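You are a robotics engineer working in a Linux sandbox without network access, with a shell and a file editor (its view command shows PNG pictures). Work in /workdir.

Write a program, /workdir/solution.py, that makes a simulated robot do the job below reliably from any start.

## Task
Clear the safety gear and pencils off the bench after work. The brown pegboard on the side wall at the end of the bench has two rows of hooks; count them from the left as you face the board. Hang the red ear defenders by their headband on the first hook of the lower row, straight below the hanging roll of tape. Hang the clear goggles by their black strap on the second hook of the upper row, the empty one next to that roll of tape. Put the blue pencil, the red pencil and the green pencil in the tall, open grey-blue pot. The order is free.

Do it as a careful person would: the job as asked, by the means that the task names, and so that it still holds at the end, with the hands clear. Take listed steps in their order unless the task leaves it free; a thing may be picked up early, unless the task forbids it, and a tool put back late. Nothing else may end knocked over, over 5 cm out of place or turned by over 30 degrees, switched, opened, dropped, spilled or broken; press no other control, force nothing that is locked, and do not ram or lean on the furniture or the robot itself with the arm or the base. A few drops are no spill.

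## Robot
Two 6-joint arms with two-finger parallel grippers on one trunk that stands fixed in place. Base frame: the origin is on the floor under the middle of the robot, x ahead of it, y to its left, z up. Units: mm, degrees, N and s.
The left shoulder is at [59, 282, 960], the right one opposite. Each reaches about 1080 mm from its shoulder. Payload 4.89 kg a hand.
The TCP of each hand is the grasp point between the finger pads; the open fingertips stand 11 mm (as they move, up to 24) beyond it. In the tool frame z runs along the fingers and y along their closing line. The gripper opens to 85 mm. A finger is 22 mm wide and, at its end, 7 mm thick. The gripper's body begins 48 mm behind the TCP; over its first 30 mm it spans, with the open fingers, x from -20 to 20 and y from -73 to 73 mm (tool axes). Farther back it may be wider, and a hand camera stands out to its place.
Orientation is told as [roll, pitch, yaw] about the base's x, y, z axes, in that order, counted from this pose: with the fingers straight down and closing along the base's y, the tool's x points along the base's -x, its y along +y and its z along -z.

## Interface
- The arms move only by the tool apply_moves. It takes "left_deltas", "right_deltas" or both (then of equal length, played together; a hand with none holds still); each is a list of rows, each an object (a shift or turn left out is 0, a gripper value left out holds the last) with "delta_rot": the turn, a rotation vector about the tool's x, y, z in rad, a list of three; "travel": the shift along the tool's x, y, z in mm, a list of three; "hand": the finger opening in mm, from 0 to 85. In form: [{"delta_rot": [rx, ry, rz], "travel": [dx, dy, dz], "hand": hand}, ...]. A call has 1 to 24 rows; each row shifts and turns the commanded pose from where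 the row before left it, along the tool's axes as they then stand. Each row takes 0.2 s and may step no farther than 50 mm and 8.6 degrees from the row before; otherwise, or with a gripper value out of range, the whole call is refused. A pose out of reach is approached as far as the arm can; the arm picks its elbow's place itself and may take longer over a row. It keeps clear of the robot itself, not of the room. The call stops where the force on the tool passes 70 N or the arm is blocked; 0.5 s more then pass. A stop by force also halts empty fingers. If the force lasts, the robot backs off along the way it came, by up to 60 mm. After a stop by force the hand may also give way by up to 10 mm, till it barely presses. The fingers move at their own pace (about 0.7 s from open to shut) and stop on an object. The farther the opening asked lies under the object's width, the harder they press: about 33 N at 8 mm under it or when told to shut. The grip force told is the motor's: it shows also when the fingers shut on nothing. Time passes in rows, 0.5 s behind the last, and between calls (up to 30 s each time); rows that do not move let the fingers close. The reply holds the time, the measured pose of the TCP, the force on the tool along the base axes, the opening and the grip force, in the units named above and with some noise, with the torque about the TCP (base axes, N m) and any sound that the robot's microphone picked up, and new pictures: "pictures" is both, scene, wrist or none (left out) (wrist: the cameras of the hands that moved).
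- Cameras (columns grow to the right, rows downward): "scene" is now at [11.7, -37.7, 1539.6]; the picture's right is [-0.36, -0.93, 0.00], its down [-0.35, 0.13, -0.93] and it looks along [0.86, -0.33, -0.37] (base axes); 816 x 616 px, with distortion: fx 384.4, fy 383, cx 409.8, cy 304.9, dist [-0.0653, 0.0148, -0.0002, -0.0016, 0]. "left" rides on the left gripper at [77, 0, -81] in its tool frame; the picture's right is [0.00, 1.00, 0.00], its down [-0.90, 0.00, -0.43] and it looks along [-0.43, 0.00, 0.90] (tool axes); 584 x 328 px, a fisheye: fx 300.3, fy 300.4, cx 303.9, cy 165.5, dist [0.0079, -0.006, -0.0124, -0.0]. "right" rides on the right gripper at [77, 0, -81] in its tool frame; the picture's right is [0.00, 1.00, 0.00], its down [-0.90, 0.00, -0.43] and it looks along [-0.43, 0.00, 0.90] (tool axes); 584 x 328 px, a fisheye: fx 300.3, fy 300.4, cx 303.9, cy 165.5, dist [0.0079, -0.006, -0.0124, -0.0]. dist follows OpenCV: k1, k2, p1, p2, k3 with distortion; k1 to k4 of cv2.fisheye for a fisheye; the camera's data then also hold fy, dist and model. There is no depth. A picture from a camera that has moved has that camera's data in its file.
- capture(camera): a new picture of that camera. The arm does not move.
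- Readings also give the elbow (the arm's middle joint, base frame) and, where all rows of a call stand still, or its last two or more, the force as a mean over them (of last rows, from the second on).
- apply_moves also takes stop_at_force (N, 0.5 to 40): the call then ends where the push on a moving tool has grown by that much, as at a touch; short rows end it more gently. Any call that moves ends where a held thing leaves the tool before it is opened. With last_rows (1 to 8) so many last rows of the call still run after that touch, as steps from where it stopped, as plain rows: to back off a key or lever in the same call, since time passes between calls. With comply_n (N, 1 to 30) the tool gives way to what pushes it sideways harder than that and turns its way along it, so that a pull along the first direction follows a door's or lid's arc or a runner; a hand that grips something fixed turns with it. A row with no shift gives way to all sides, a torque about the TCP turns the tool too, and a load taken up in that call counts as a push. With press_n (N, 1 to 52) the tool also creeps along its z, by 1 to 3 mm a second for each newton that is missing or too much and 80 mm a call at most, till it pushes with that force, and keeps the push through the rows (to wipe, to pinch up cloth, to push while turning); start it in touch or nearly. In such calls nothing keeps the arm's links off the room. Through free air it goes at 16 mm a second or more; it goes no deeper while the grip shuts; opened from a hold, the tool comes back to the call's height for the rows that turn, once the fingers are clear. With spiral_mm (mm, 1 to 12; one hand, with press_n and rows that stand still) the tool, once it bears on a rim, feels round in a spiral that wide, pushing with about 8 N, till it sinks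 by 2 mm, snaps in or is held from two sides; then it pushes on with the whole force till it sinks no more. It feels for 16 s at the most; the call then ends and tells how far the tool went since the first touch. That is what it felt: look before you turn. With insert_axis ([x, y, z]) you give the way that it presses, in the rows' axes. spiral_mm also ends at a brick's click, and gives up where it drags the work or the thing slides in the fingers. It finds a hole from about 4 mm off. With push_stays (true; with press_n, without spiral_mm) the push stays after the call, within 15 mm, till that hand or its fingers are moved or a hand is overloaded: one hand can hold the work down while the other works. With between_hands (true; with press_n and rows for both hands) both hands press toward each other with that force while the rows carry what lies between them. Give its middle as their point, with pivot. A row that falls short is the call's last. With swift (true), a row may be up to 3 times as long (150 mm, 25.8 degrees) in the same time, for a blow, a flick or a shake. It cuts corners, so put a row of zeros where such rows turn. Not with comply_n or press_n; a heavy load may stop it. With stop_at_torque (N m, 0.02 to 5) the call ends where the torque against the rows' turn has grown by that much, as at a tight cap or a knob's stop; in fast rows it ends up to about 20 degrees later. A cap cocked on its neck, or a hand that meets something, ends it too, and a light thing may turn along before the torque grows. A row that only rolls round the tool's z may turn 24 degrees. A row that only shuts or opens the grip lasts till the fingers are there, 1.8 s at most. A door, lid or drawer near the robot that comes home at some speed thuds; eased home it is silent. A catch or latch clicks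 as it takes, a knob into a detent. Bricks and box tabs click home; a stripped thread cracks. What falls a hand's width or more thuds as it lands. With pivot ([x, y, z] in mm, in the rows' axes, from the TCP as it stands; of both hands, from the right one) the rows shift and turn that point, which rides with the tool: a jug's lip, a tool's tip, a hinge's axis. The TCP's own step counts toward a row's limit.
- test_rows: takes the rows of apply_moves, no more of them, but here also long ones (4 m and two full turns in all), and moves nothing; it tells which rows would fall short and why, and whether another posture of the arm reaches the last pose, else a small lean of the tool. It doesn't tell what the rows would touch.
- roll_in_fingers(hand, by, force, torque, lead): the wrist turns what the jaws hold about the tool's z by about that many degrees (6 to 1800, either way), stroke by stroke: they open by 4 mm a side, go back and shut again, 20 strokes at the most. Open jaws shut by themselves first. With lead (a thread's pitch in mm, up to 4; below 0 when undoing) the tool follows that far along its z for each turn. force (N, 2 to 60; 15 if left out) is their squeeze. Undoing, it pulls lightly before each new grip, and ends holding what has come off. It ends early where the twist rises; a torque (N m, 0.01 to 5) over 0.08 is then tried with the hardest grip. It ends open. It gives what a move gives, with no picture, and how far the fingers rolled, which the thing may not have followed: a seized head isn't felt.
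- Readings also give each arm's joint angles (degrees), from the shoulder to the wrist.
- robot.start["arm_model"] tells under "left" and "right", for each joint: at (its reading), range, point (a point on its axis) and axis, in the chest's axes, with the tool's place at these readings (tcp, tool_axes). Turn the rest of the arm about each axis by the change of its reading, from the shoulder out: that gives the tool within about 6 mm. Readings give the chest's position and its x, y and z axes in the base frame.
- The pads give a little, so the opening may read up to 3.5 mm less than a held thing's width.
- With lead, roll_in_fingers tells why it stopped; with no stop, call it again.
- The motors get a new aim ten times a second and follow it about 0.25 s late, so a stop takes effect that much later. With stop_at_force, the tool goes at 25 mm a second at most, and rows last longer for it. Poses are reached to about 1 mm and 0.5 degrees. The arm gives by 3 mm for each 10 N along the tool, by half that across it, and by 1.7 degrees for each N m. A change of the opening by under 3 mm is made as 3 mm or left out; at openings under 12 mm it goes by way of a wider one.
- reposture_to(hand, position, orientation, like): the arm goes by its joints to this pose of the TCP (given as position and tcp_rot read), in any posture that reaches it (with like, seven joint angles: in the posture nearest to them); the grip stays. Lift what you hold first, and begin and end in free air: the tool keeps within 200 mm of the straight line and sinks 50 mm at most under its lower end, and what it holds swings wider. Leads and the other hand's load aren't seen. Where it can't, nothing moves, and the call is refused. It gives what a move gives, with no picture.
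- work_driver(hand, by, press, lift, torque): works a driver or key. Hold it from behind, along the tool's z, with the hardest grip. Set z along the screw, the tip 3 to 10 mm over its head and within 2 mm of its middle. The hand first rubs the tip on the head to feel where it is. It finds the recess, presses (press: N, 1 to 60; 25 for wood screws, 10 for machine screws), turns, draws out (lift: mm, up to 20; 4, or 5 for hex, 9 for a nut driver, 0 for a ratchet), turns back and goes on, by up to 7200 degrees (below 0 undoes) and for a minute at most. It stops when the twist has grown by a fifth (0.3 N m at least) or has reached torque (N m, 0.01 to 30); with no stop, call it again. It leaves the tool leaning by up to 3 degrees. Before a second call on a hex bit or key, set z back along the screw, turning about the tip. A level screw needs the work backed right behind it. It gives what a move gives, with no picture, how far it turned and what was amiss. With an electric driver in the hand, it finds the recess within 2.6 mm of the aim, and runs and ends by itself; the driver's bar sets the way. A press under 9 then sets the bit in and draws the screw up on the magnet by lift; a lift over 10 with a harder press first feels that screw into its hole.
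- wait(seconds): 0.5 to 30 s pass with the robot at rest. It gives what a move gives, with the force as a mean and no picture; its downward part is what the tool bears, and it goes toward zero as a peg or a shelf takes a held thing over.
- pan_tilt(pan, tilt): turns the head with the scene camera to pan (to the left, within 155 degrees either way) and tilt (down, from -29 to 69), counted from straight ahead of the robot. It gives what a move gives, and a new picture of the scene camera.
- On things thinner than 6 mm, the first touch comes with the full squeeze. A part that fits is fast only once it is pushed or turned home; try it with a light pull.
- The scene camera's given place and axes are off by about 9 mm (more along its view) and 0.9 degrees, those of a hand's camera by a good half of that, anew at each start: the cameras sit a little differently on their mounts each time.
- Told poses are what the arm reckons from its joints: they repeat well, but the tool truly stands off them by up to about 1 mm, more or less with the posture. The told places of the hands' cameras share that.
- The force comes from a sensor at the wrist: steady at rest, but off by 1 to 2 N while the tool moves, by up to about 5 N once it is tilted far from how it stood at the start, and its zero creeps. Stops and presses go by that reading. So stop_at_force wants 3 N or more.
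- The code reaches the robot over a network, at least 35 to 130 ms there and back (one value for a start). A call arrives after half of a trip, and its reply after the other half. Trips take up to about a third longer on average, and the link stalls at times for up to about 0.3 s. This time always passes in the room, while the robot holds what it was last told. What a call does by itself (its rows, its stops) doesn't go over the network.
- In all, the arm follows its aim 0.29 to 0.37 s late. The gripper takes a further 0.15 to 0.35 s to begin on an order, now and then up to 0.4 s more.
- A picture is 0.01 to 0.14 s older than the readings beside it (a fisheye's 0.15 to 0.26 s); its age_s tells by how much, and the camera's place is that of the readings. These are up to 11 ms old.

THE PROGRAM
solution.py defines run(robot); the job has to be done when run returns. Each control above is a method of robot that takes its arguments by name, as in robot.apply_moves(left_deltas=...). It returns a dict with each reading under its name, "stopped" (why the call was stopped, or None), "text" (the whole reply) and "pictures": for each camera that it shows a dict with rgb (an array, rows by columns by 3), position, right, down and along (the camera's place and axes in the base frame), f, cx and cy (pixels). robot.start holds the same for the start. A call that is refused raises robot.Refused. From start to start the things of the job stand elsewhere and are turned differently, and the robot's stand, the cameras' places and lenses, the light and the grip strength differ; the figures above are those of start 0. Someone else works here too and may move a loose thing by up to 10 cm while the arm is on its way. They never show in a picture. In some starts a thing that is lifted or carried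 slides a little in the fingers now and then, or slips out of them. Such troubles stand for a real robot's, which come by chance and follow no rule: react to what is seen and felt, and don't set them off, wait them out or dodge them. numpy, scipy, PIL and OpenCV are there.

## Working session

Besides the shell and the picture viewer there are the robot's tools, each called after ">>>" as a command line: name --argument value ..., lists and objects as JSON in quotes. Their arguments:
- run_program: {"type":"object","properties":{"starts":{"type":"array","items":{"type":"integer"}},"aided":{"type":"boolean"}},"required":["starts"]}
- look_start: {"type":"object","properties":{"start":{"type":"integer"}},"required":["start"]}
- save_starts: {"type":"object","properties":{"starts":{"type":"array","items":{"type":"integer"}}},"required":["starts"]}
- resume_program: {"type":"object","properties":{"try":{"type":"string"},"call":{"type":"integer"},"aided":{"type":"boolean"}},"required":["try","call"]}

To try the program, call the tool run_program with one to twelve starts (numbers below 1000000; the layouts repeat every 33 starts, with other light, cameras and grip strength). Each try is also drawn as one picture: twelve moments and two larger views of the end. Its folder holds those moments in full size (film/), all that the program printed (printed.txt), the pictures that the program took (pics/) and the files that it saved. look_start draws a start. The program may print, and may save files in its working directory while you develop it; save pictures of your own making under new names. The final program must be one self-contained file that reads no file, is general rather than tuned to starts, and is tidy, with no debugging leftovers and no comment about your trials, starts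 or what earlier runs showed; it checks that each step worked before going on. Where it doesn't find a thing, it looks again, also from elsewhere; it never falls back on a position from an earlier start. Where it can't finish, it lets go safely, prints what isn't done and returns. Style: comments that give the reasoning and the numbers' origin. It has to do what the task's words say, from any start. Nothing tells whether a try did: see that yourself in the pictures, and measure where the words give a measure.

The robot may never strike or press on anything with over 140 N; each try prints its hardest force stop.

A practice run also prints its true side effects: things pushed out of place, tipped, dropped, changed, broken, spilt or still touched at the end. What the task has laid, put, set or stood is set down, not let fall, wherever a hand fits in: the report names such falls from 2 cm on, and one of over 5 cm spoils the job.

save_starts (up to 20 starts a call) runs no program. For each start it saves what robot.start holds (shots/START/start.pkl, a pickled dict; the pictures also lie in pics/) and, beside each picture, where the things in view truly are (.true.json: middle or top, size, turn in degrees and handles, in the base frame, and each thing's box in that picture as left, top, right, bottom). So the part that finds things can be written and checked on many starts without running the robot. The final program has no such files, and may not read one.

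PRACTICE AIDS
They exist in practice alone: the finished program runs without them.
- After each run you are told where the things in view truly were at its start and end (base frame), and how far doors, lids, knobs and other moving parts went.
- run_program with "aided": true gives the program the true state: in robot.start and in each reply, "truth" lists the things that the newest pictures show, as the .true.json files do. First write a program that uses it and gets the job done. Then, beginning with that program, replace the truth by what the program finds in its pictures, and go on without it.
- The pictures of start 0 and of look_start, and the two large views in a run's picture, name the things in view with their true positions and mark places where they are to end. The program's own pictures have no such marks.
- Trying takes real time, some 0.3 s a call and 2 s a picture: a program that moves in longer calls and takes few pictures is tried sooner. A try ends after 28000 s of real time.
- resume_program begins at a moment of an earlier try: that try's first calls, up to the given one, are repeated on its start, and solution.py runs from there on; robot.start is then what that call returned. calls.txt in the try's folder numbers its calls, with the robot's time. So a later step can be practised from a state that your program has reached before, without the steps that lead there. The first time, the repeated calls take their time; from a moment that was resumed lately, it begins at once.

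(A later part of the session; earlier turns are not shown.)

View /workdir/pics/s.png

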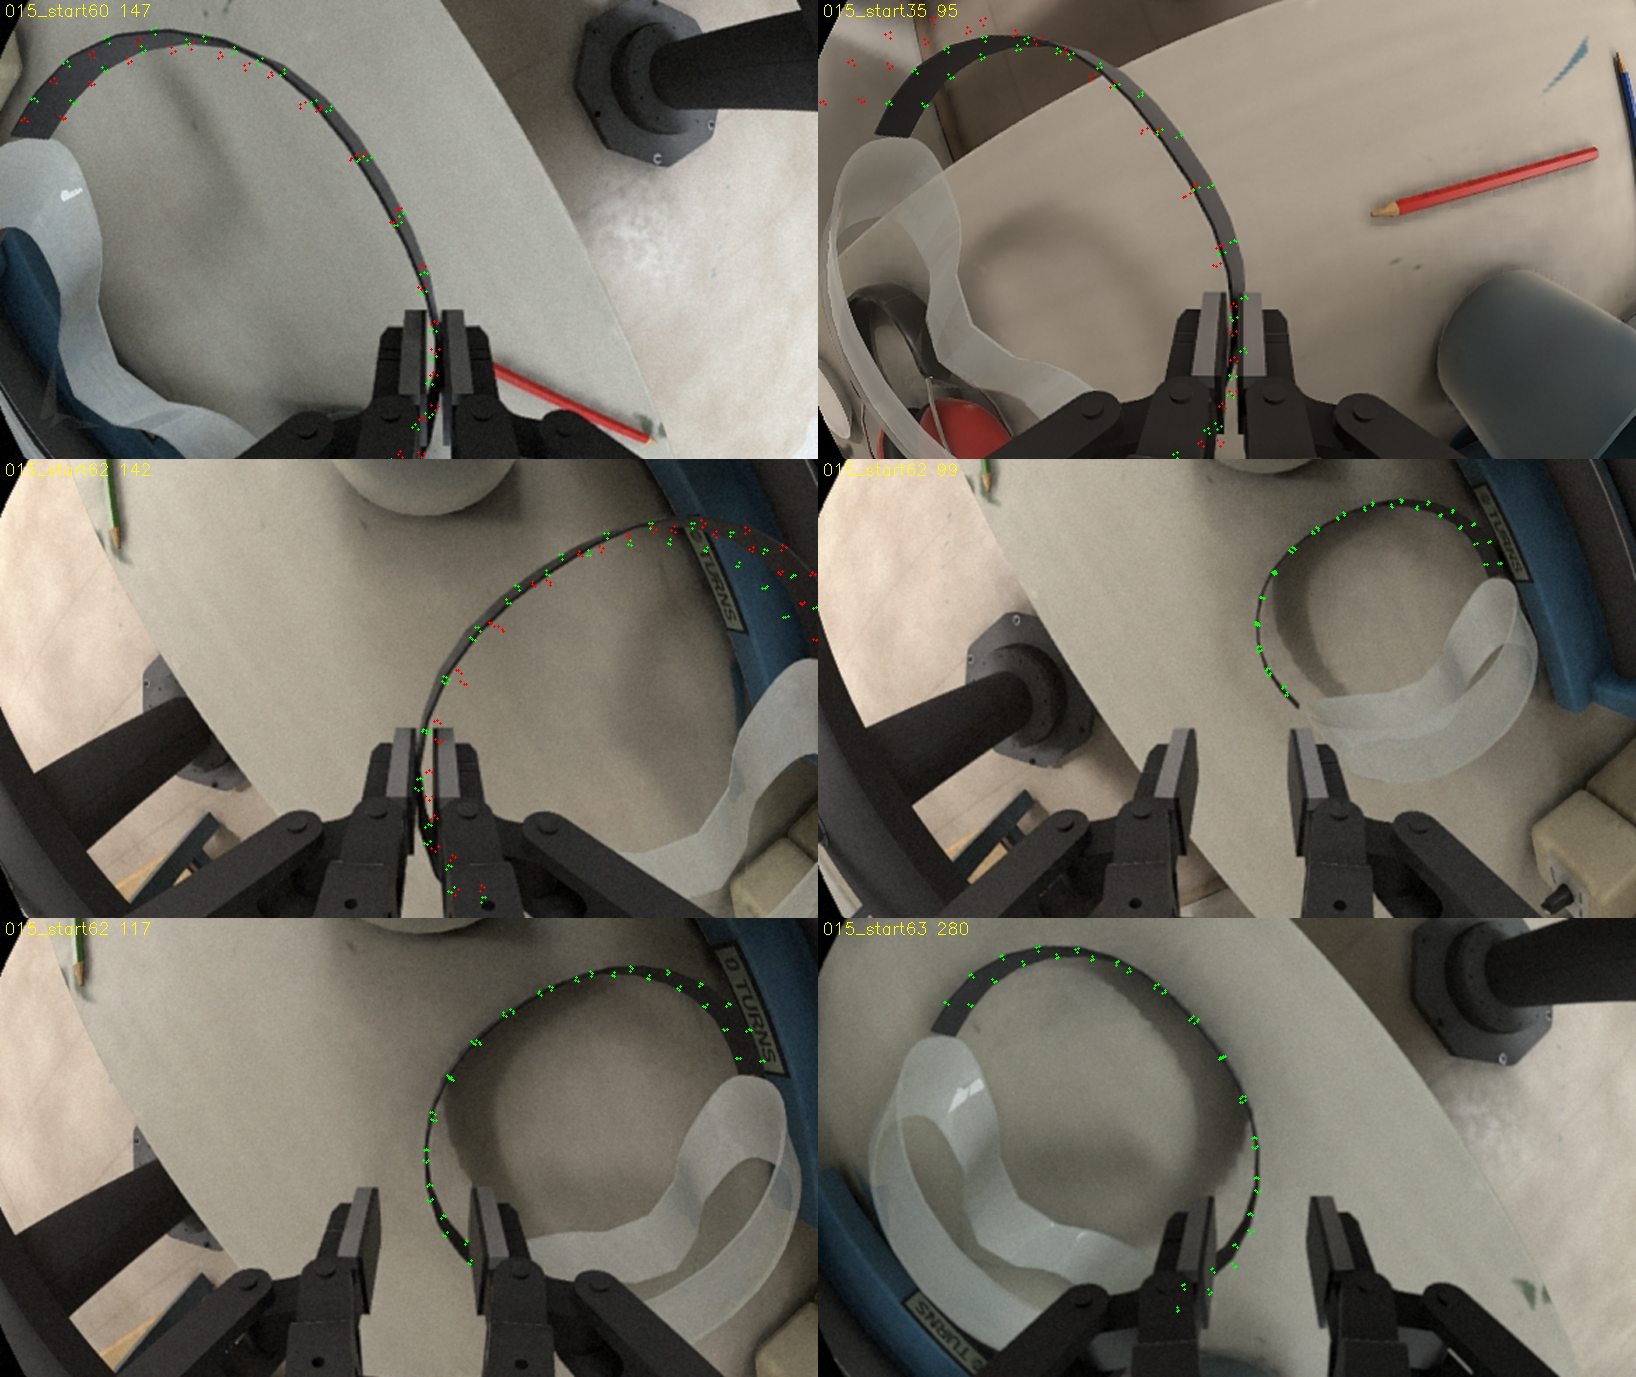

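```bash
cd /workdir; wc -l src/*.py; cat src/a_base.py src/b_map.py
```

```text
  265 src/a_base.py
   80 src/b_map.py
  116 src/c_board.py
  446 src/d_things.py
  108 src/e_arm.py
   78 src/f_room.py
  478 src/g_job.py
 1571 total
"""Hang the ear defenders and the goggles on the pegboard; stand three pencils in the pot.

Plan: calibrate both hand cameras on their own fingertips, map the bench by stereo, find the two
hooks, then pick and place one thing at a time. Each thing is found again just before it is
gripped, each placing is felt and then looked at, and what failed is tried again.
Units: mm, degrees and N, in the base frame unless said otherwise.
"""
import itertools

import cv2
import numpy as np
from scipy import ndimage
from scipy.optimize import minimize
from scipy.spatial import ConvexHull, cKDTree
from scipy.spatial.transform import Rotation

X, Y, Z = np.eye(3)


class Failed(Exception):
    """A step did not work; the text tells which."""


# ---------------------------------------------------------------- geometry

def unit(v):
    v = np.asarray(v, float)
    return v / np.linalg.norm(v, axis=-1, keepdims=True)


def turn(axis, degrees):
    return cv2.Rodrigues(unit(axis) * np.radians(degrees))[0]


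def heading(azimuth, elevation=0.0):
    a, e = np.radians([azimuth, elevation])
    return np.array([np.cos(a) * np.cos(e), np.sin(a) * np.cos(e), np.sin(e)])


def axes_from(z, x):
    """Right-handed axes (columns) with this z, and their x as near to the given x as can be."""
    z = unit(z)
    x = unit(x - z * (x @ z))
    return np.column_stack([x, np.cross(z, x), z])


def grid(*ranges):
    return np.stack(np.meshgrid(*ranges, indexing="ij"), -1).reshape(-1, len(ranges)).astype(float)


def maximise(score, start, steps):
    """Local search from start; steps give the scale of each variable."""
    start = np.asarray(start, float)
    simplex = np.vstack([np.zeros(len(start)), np.eye(len(start))])
    found = minimize(lambda v: -score(start + v * steps), simplex[0], method="Nelder-Mead",
                     options=dict(initial_simplex=simplex, xatol=0.03, fatol=1e-4))
    return start + found.x * steps, -found.fun


class Pose:
    """A place p and axes R (columns). pose(points) maps from its frame; a * b chains two."""

    def __init__(self, p, R):
        self.p, self.R = np.asarray(p, float), np.asarray(R, float)

    def __call__(self, points):
        return np.asarray(points, float) @ self.R.T + self.p

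    def __mul__(self, other):
        return Pose(self(other.p), self.R @ other.R)

    def inverse(self):
        return Pose(-self.R.T @ self.p, self.R.T)

    def shifted(self, by):
        return Pose(self.p + by, self.R)

    def backed(self, by):
        """Drawn back along its own z."""
        return self.shifted(-by * self.R[:, 2])

    def nudged(self, change):
        """Shifted along, then turned about, its own axes: six numbers."""
        return self * Pose(change[:3], cv2.Rodrigues(np.radians(change[3:]))[0])

    def gap(self, other):
        """Distance and angle to another pose."""
        cosine = (np.trace(self.R.T @ other.R) - 1) / 2
        return np.linalg.norm(self.p - other.p), np.degrees(np.arccos(np.clip(cosine, -1, 1)))

    def toward(self, other, share):
        swing = Rotation.from_matrix(self.R.T @ other.R).as_rotvec()
        return Pose(self.p + share * (other.p - self.p), self.R @ cv2.Rodrigues(swing * share)[0])


DOWN = np.diag([-1.0, 1.0, -1.0])    # tool axes at roll = pitch = yaw = 0
# The hand camera in the tool frame (robot's data); its axes are the picture's right, down, along.
HAND_CAMERA = Pose([77, 0, -81], axes_from([-0.43, 0, 0.90], Y))


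def aim_camera(eye, along, top):
    """The tool pose that puts its camera at eye, looking along, the picture's top toward top."""
    return Pose(eye, axes_from(along, np.cross(along, top))) * HAND_CAMERA.inverse()


# ---------------------------------------------------------------- gripper shape

PAD_HALF = 11.0    # a finger is 22 mm wide


def tip_reach(opening):
    """The fingertips swing on an arc: 11 mm beyond the TCP when open, 24 mm when shut."""
    return 24.0 - 13.0 * (max(opening - 10.0, 0.0) / 75.0) ** 2


def finger_boxes(opening):
    """Boxes (low corner, high corner; tool frame) round pad, finger back and links of each side."""
    inner, tip = opening / 2, tip_reach(opening)
    boxes = [((-PAD_HALF, inner, tip - 38), (PAD_HALF, inner + 8, tip)),
             ((-8, inner, tip - 38), (8, inner + 15, tip - 10)),
             ((-15, inner, -48), (15, inner + 28, tip - 38)),
             ((-20, 0, -78), (20, 63 + opening / 8.5, -48))]
    boxes = np.array(boxes, float)
    return np.vstack([boxes, boxes * [1, -1, 1]])


# Behind the palm, from pictures: the round wrist (three boxes), a housing and the camera's stalk.
WRIST_BOXES = np.array([((-39, -20, -242), (39, 20, -78)), ((-20, -39, -242), (20, 39, -78)),
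                        ((-31, -31, -242), (31, 31, -78)), ((-62, -18, -115), (-30, 18, -78)),
                        ((35, -16, -116), (100, 16, -72))], float)


def hand_boxes(opening):
    return np.vstack([finger_boxes(opening), WRIST_BOXES])


def box_corners(boxes):
    """The eight corners of each box, in one list."""
    low, high = np.reshape(boxes, (-1, 2, 1, 3)).swapaxes(0, 1)
    return (low + (high - low) * grid([0, 1], [0, 1], [0, 1])).reshape(-1, 3)


def hand_gap(points, tool, opening, far=40.0):
    """The least distance, up to far, from the points to the hand; below 0 if one is inside it."""
    boxes, local = hand_boxes(opening), tool.inverse()(points)
    local = local[((local > boxes.min((0, 1)) - far) & (local < boxes.max((0, 1)) + far)).all(1)]
    beyond = np.abs(local[:, None] - boxes.mean(1)) - np.ptp(boxes, axis=1) / 2
    return (np.linalg.norm(np.maximum(beyond, 0), axis=2) + np.minimum(beyond.max(2), 0)).min(initial=far)


# ---------------------------------------------------------------- cameras

class View:
    """A picture with its camera. mount corrects the told place; tool and opening mask the fingers."""

    def __init__(self, picture, mount=np.zeros(6), tool=None, opening=None):
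        self.rgb = np.asarray(picture["rgb"], np.float32)
        axes = np.column_stack([picture["right"], picture["down"], picture["along"]])
        self.told = Pose(picture["position"], Rotation.from_matrix(axes).as_matrix())
        self.pose, self.tool = self.told.nudged(mount), tool
        self.K = np.array([[picture["f"], 0, picture["cx"]], [0, picture["fy"], picture["cy"]],
                           [0, 0, 1.0]])
        self.dist, self.fisheye = np.asarray(picture["dist"], float), picture["model"] == "fisheye"
        # Log brightness: its differences do not depend on the exposure.
        self.shade = np.log(self.rgb.max(2) + 10)
        self.open = np.ones(self.shade.shape, np.uint8)
        if self.fisheye:    # the lens's image circle ends a little over one focal length out
            self.open[:] = 0
            cv2.circle(self.open, (int(picture["cx"]), int(picture["cy"])), int(picture["f"]), 1, -1)
        if tool is not None:
            for box in finger_boxes(opening):
                self.hide(tool(box_corners(box)))

    def hide(self, corners):
        """Marks what a convex body covers, and 3 px round it, as not to be used."""
        hull = cv2.convexHull(np.round(self.project(corners)).astype(np.int32))
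        cv2.fillConvexPoly(self.open, hull, 0)
        cv2.polylines(self.open, [hull], True, 0, 6)

    def project(self, points, pose=None):
        pose, d = pose or self.pose, self.dist
        x, y, z = np.moveaxis((points - pose.p) @ pose.R, -1, 0)
        if self.fisheye:
            r = np.hypot(x, y) + 1e-9
            t = np.minimum(np.arctan2(r, z), 1.4)
            t2 = t * t
            k = t * (1 + t2 * (d[0] + t2 * (d[1] + t2 * (d[2] + t2 * d[3])))) / r
            x, y = x * k, y * k
        else:
            x, y = x / np.maximum(z, 1), y / np.maximum(z, 1)
            r2 = x * x + y * y
            k = 1 + r2 * (d[0] + r2 * (d[1] + r2 * d[4]))
            x, y = (x * k + 2 * d[2] * x * y + d[3] * (r2 + 2 * x * x),
                    y * k + 2 * d[3] * x * y + d[2] * (r2 + 2 * y * y))
        return np.stack([self.K[0, 0] * x + self.K[0, 2], self.K[1, 1] * y + self.K[1, 2]], -1)

    def rays(self, pixels):
        undistort = cv2.fisheye.undistortPoints if self.fisheye else cv2.undistortPoints
        flat = undistort(np.asarray(pixels, float).reshape(-1, 1, 2), self.K, self.dist)[:, 0]
        return unit(np.column_stack([flat, np.ones(len(flat))]) @ self.pose.R.T)

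    def on_plane(self, pixels, point, normal):
        rays = self.rays(pixels)
        return self.pose.p + rays * ((point - self.pose.p) @ normal / (rays @ normal))[:, None]

    def sees(self, pixels):
        return sample(self.open, pixels, cv2.BORDER_CONSTANT) > 0


def sample(image, pixels, border=cv2.BORDER_REPLICATE):
    """The image at pixel places of any shape (laid out in rows, as cv2.remap wants them)."""
    shape, count = pixels.shape[:-1], pixels[..., 0].size
    rows = np.zeros((-(-count // 256) * 256, 2), np.float32)
    rows[:count] = pixels.reshape(-1, 2)
    values = cv2.remap(image, rows.reshape(-1, 256, 2), None, cv2.INTER_LINEAR, borderMode=border)
    return values.reshape((-1,) + image.shape[2:])[:count].reshape(shape + image.shape[2:])


def blur(image, sigma):
    return cv2.GaussianBlur(image, (0, 0), sigma)


def normals_of(tangents):
    return unit(tangents + 1e-9)[..., ::-1] * [1, -1]


# Straight pieces of one fully open finger's outline as its camera sees it (tool frame): the pad's
# end, its far edge, the finger's back, the tip and the knuckle.
FINGER_EDGES = np.array([[(8, 42.6, 11.3), (-6, 42.6, 11.3)], [(-10.2, 42.6, 4), (-10.2, 42.6, -23)],
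                         [(6.5, 57, -2), (6.5, 57, -19)], [(11, 46, 10), (11, 43, 10)],
                         [(13.5, 52, -28), (13.5, 55, -30)]])


def calibrate(views):
    """How a hand camera sits off its told place, from the dark open fingers against the room.

    Shift and roll are found. What is left, about 0.5 degrees of tilt, is then nil at the
    fingertips and 1 mm at twice their distance.
    """
    view = views[0]
    shade = np.log(np.mean([v.rgb.mean(2) for v in views], 0) + 10)
    share = np.linspace(0, 1, 6)[:, None, None]
    ends = [(FINGER_EDGES[:, 0] * (1 - s) + FINGER_EDGES[:, 1] * s).reshape(-1, 3)
            for s in (share, share + 0.01)]
    points, ahead = (np.vstack([e, e * [1, -1, 1]]) for e in ends)
    inside = view.tool(np.sign(points) * [0, 45, 0] - 12 * Z)
    points, pixels = view.tool(points), view.project(view.tool(points))
    out = normals_of(view.project(view.tool(ahead)) - pixels)
    out *= np.sign(((pixels - view.project(inside)) * out).sum(1))[:, None]

    def contrast(image, at, reach):
        return np.tanh(2 * (sample(image, at + reach * out) - sample(image, at - reach * out))).mean(-1)

    # Three times the stated error: 12 mm across the view, more along it.
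    shifts = grid(np.arange(-12, 13), np.arange(-12, 13), np.arange(-20, 21, 2))
    rough = contrast(blur(shade, 1.5), view.project(points - (shifts @ view.told.R.T)[:, None]), 2.5)
    sharp = blur(shade, 0.8)

    def mount(v):
        return np.r_[v[:3], 0, 0, v[3]]

    best, _ = maximise(lambda v: contrast(sharp, view.project(points, view.told.nudged(mount(v))), 1.0),
                       np.r_[shifts[rough.argmax()], 0], np.array([0.7, 0.7, 1.5, 0.5]))
    return mount(best)


# ---------------------------------------------------------------- stereo map of the bench

def stereo_points(views):
    """3-D points on edges and texture, from views that differ only by shifts across their axis.

    All are redrawn as pinhole pictures with the same axes; a depth is then a plain shift between
    two of them, and the depth at which the neighbours match best is taken.
    """
    R, focal, (width, height) = views[0].pose.R, 290.0, (600, 370)
    rows, cols = np.mgrid[:height, :width]
    centre = np.array([width / 2, height / 2 + 10])
    rays = np.dstack([(cols - centre[0]) / focal, (rows - centre[1]) / focal, np.ones(rows.shape)]) @ R.T
    window, flat = (7, 7), []
    for view in views:
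        pixels = view.project(view.pose.p + rays)
        image = blur(sample(np.log(view.rgb.mean(2) + 20), pixels), 0.8)
        image -= blur(image, 3)
        # Contrast is levelled, down to a floor of 2 % that keeps the grain from matching.
        image /= np.sqrt(cv2.blur(image * image, window) + 0.02 ** 2)
        flat.append(image * cv2.erode(view.sees(pixels).astype(np.uint8), np.ones((5, 5))))
    energy = [np.sqrt(cv2.blur(image * image, window) + 0.03) for image in flat]
    nearness = np.linspace(1 / 800, 1 / 330, 100)    # about a pixel a step at the longest baseline
    clouds = []
    for ref, view in enumerate(views):
        offsets = [(view.pose.p - other.pose.p) @ R for other in views]
        neighbours = np.argsort(np.linalg.norm(offsets, axis=1))[1:5]
        match = np.empty((len(nearness), height, width), np.float32)
        for k, near in enumerate(nearness):
            scores = []
            for i in neighbours:
                warp = np.column_stack([np.eye(2), -focal * near * offsets[i][:2]])
                image = cv2.warpAffine(flat[i], warp, (width, height))
                scale = cv2.warpAffine(energy[i], warp, (width, height), borderValue=1)
                scores.append(cv2.blur(flat[ref] * image, window) / (scale * energy[ref]))
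            # The worst neighbour is left out: the point may be hidden from it.
            mean = (sum(scores) - np.minimum.reduce(scores)) / (len(scores) - 1)
            match[k] = 0.7 * mean + 0.3 * cv2.blur(mean, (15, 15))
        best, top = match.argmax(0), match.max(0)
        inner = np.clip(best, 1, len(nearness) - 2)
        before, after = match[inner - 1, rows, cols], match[inner + 1, rows, cols]
        fine = inner + np.clip((after - before) / (2 * (2 * top - before - after) + 1e-6), -1, 1)
        match[np.abs(np.arange(len(nearness))[:, None, None] - best) <= 4] = -1
        sure = (top > 0.42) & (top - match.max(0) > 0.06) & (np.abs(flat[ref]) > 0.4) & (best == inner)
        depth = 1 / np.interp(fine[sure], np.arange(len(nearness)), nearness)
        clouds.append(view.pose.p + rays[sure] * depth[:, None])
    # A point counts when two more views have found points of their own within 5 mm of it.
    trees = [cKDTree(cloud) for cloud in clouds]
    return np.vstack([cloud[sum(tree.query(cloud, k=2, distance_upper_bound=5)[0][:, 1] < 5
                                for tree in trees) >= 3] for cloud in clouds])


def bench_height(points):
    """Stains, pencils and the bench's own edge make its top the commonest height."""
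    counts, edges = np.histogram(points[:, 2], np.arange(600, 1100, 1.0))
    level = edges[ndimage.gaussian_filter1d(counts.astype(float), 2).argmax()] + 0.5
    return float(np.median(points[np.abs(points[:, 2] - level) < 4, 2]))


def standing_obstacles(points, bench, known):
    """What else stands on the bench, as columns of points 6 mm apart down to its top.

    known lists the point sets of the things that will move; whatever lies on them is dropped.
    So are false matches: clumps that are tiny, or small and afloat.
    """
    points = points[points[:, 2] > bench + 12]
    for shape in known:
        sides = ConvexHull(shape[:, :2]).equations
        beside = (points[:, :2] @ sides[:, :2].T + sides[:, 2]).max(1) > 16
        points = points[beside | (points[:, 2] > shape[:, 2].max() + 25)]
    corner = np.r_[points[:, :2].min(0), bench]
    cells = np.unique(np.round((points - corner) / 6).astype(int), axis=0)
    filled = np.zeros(cells.max(0) + 1, bool)
    filled[tuple(cells.T)] = True
    labels, count = ndimage.label(filled, np.ones((3, 3, 3)))
    label = labels[tuple(cells.T)]
    size, lowest = np.bincount(label), ndimage.minimum(cells[:, 2], label, np.arange(count + 1))
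    filled[tuple(cells.T)] = ((size > 60) & (lowest < 6) | (size > 200))[label]
    solid = np.maximum.accumulate(filled[..., ::-1], axis=2)[..., ::-1]
    return corner + 6.0 * np.argwhere(solid & ~ndimage.binary_erosion(solid, iterations=2))
```

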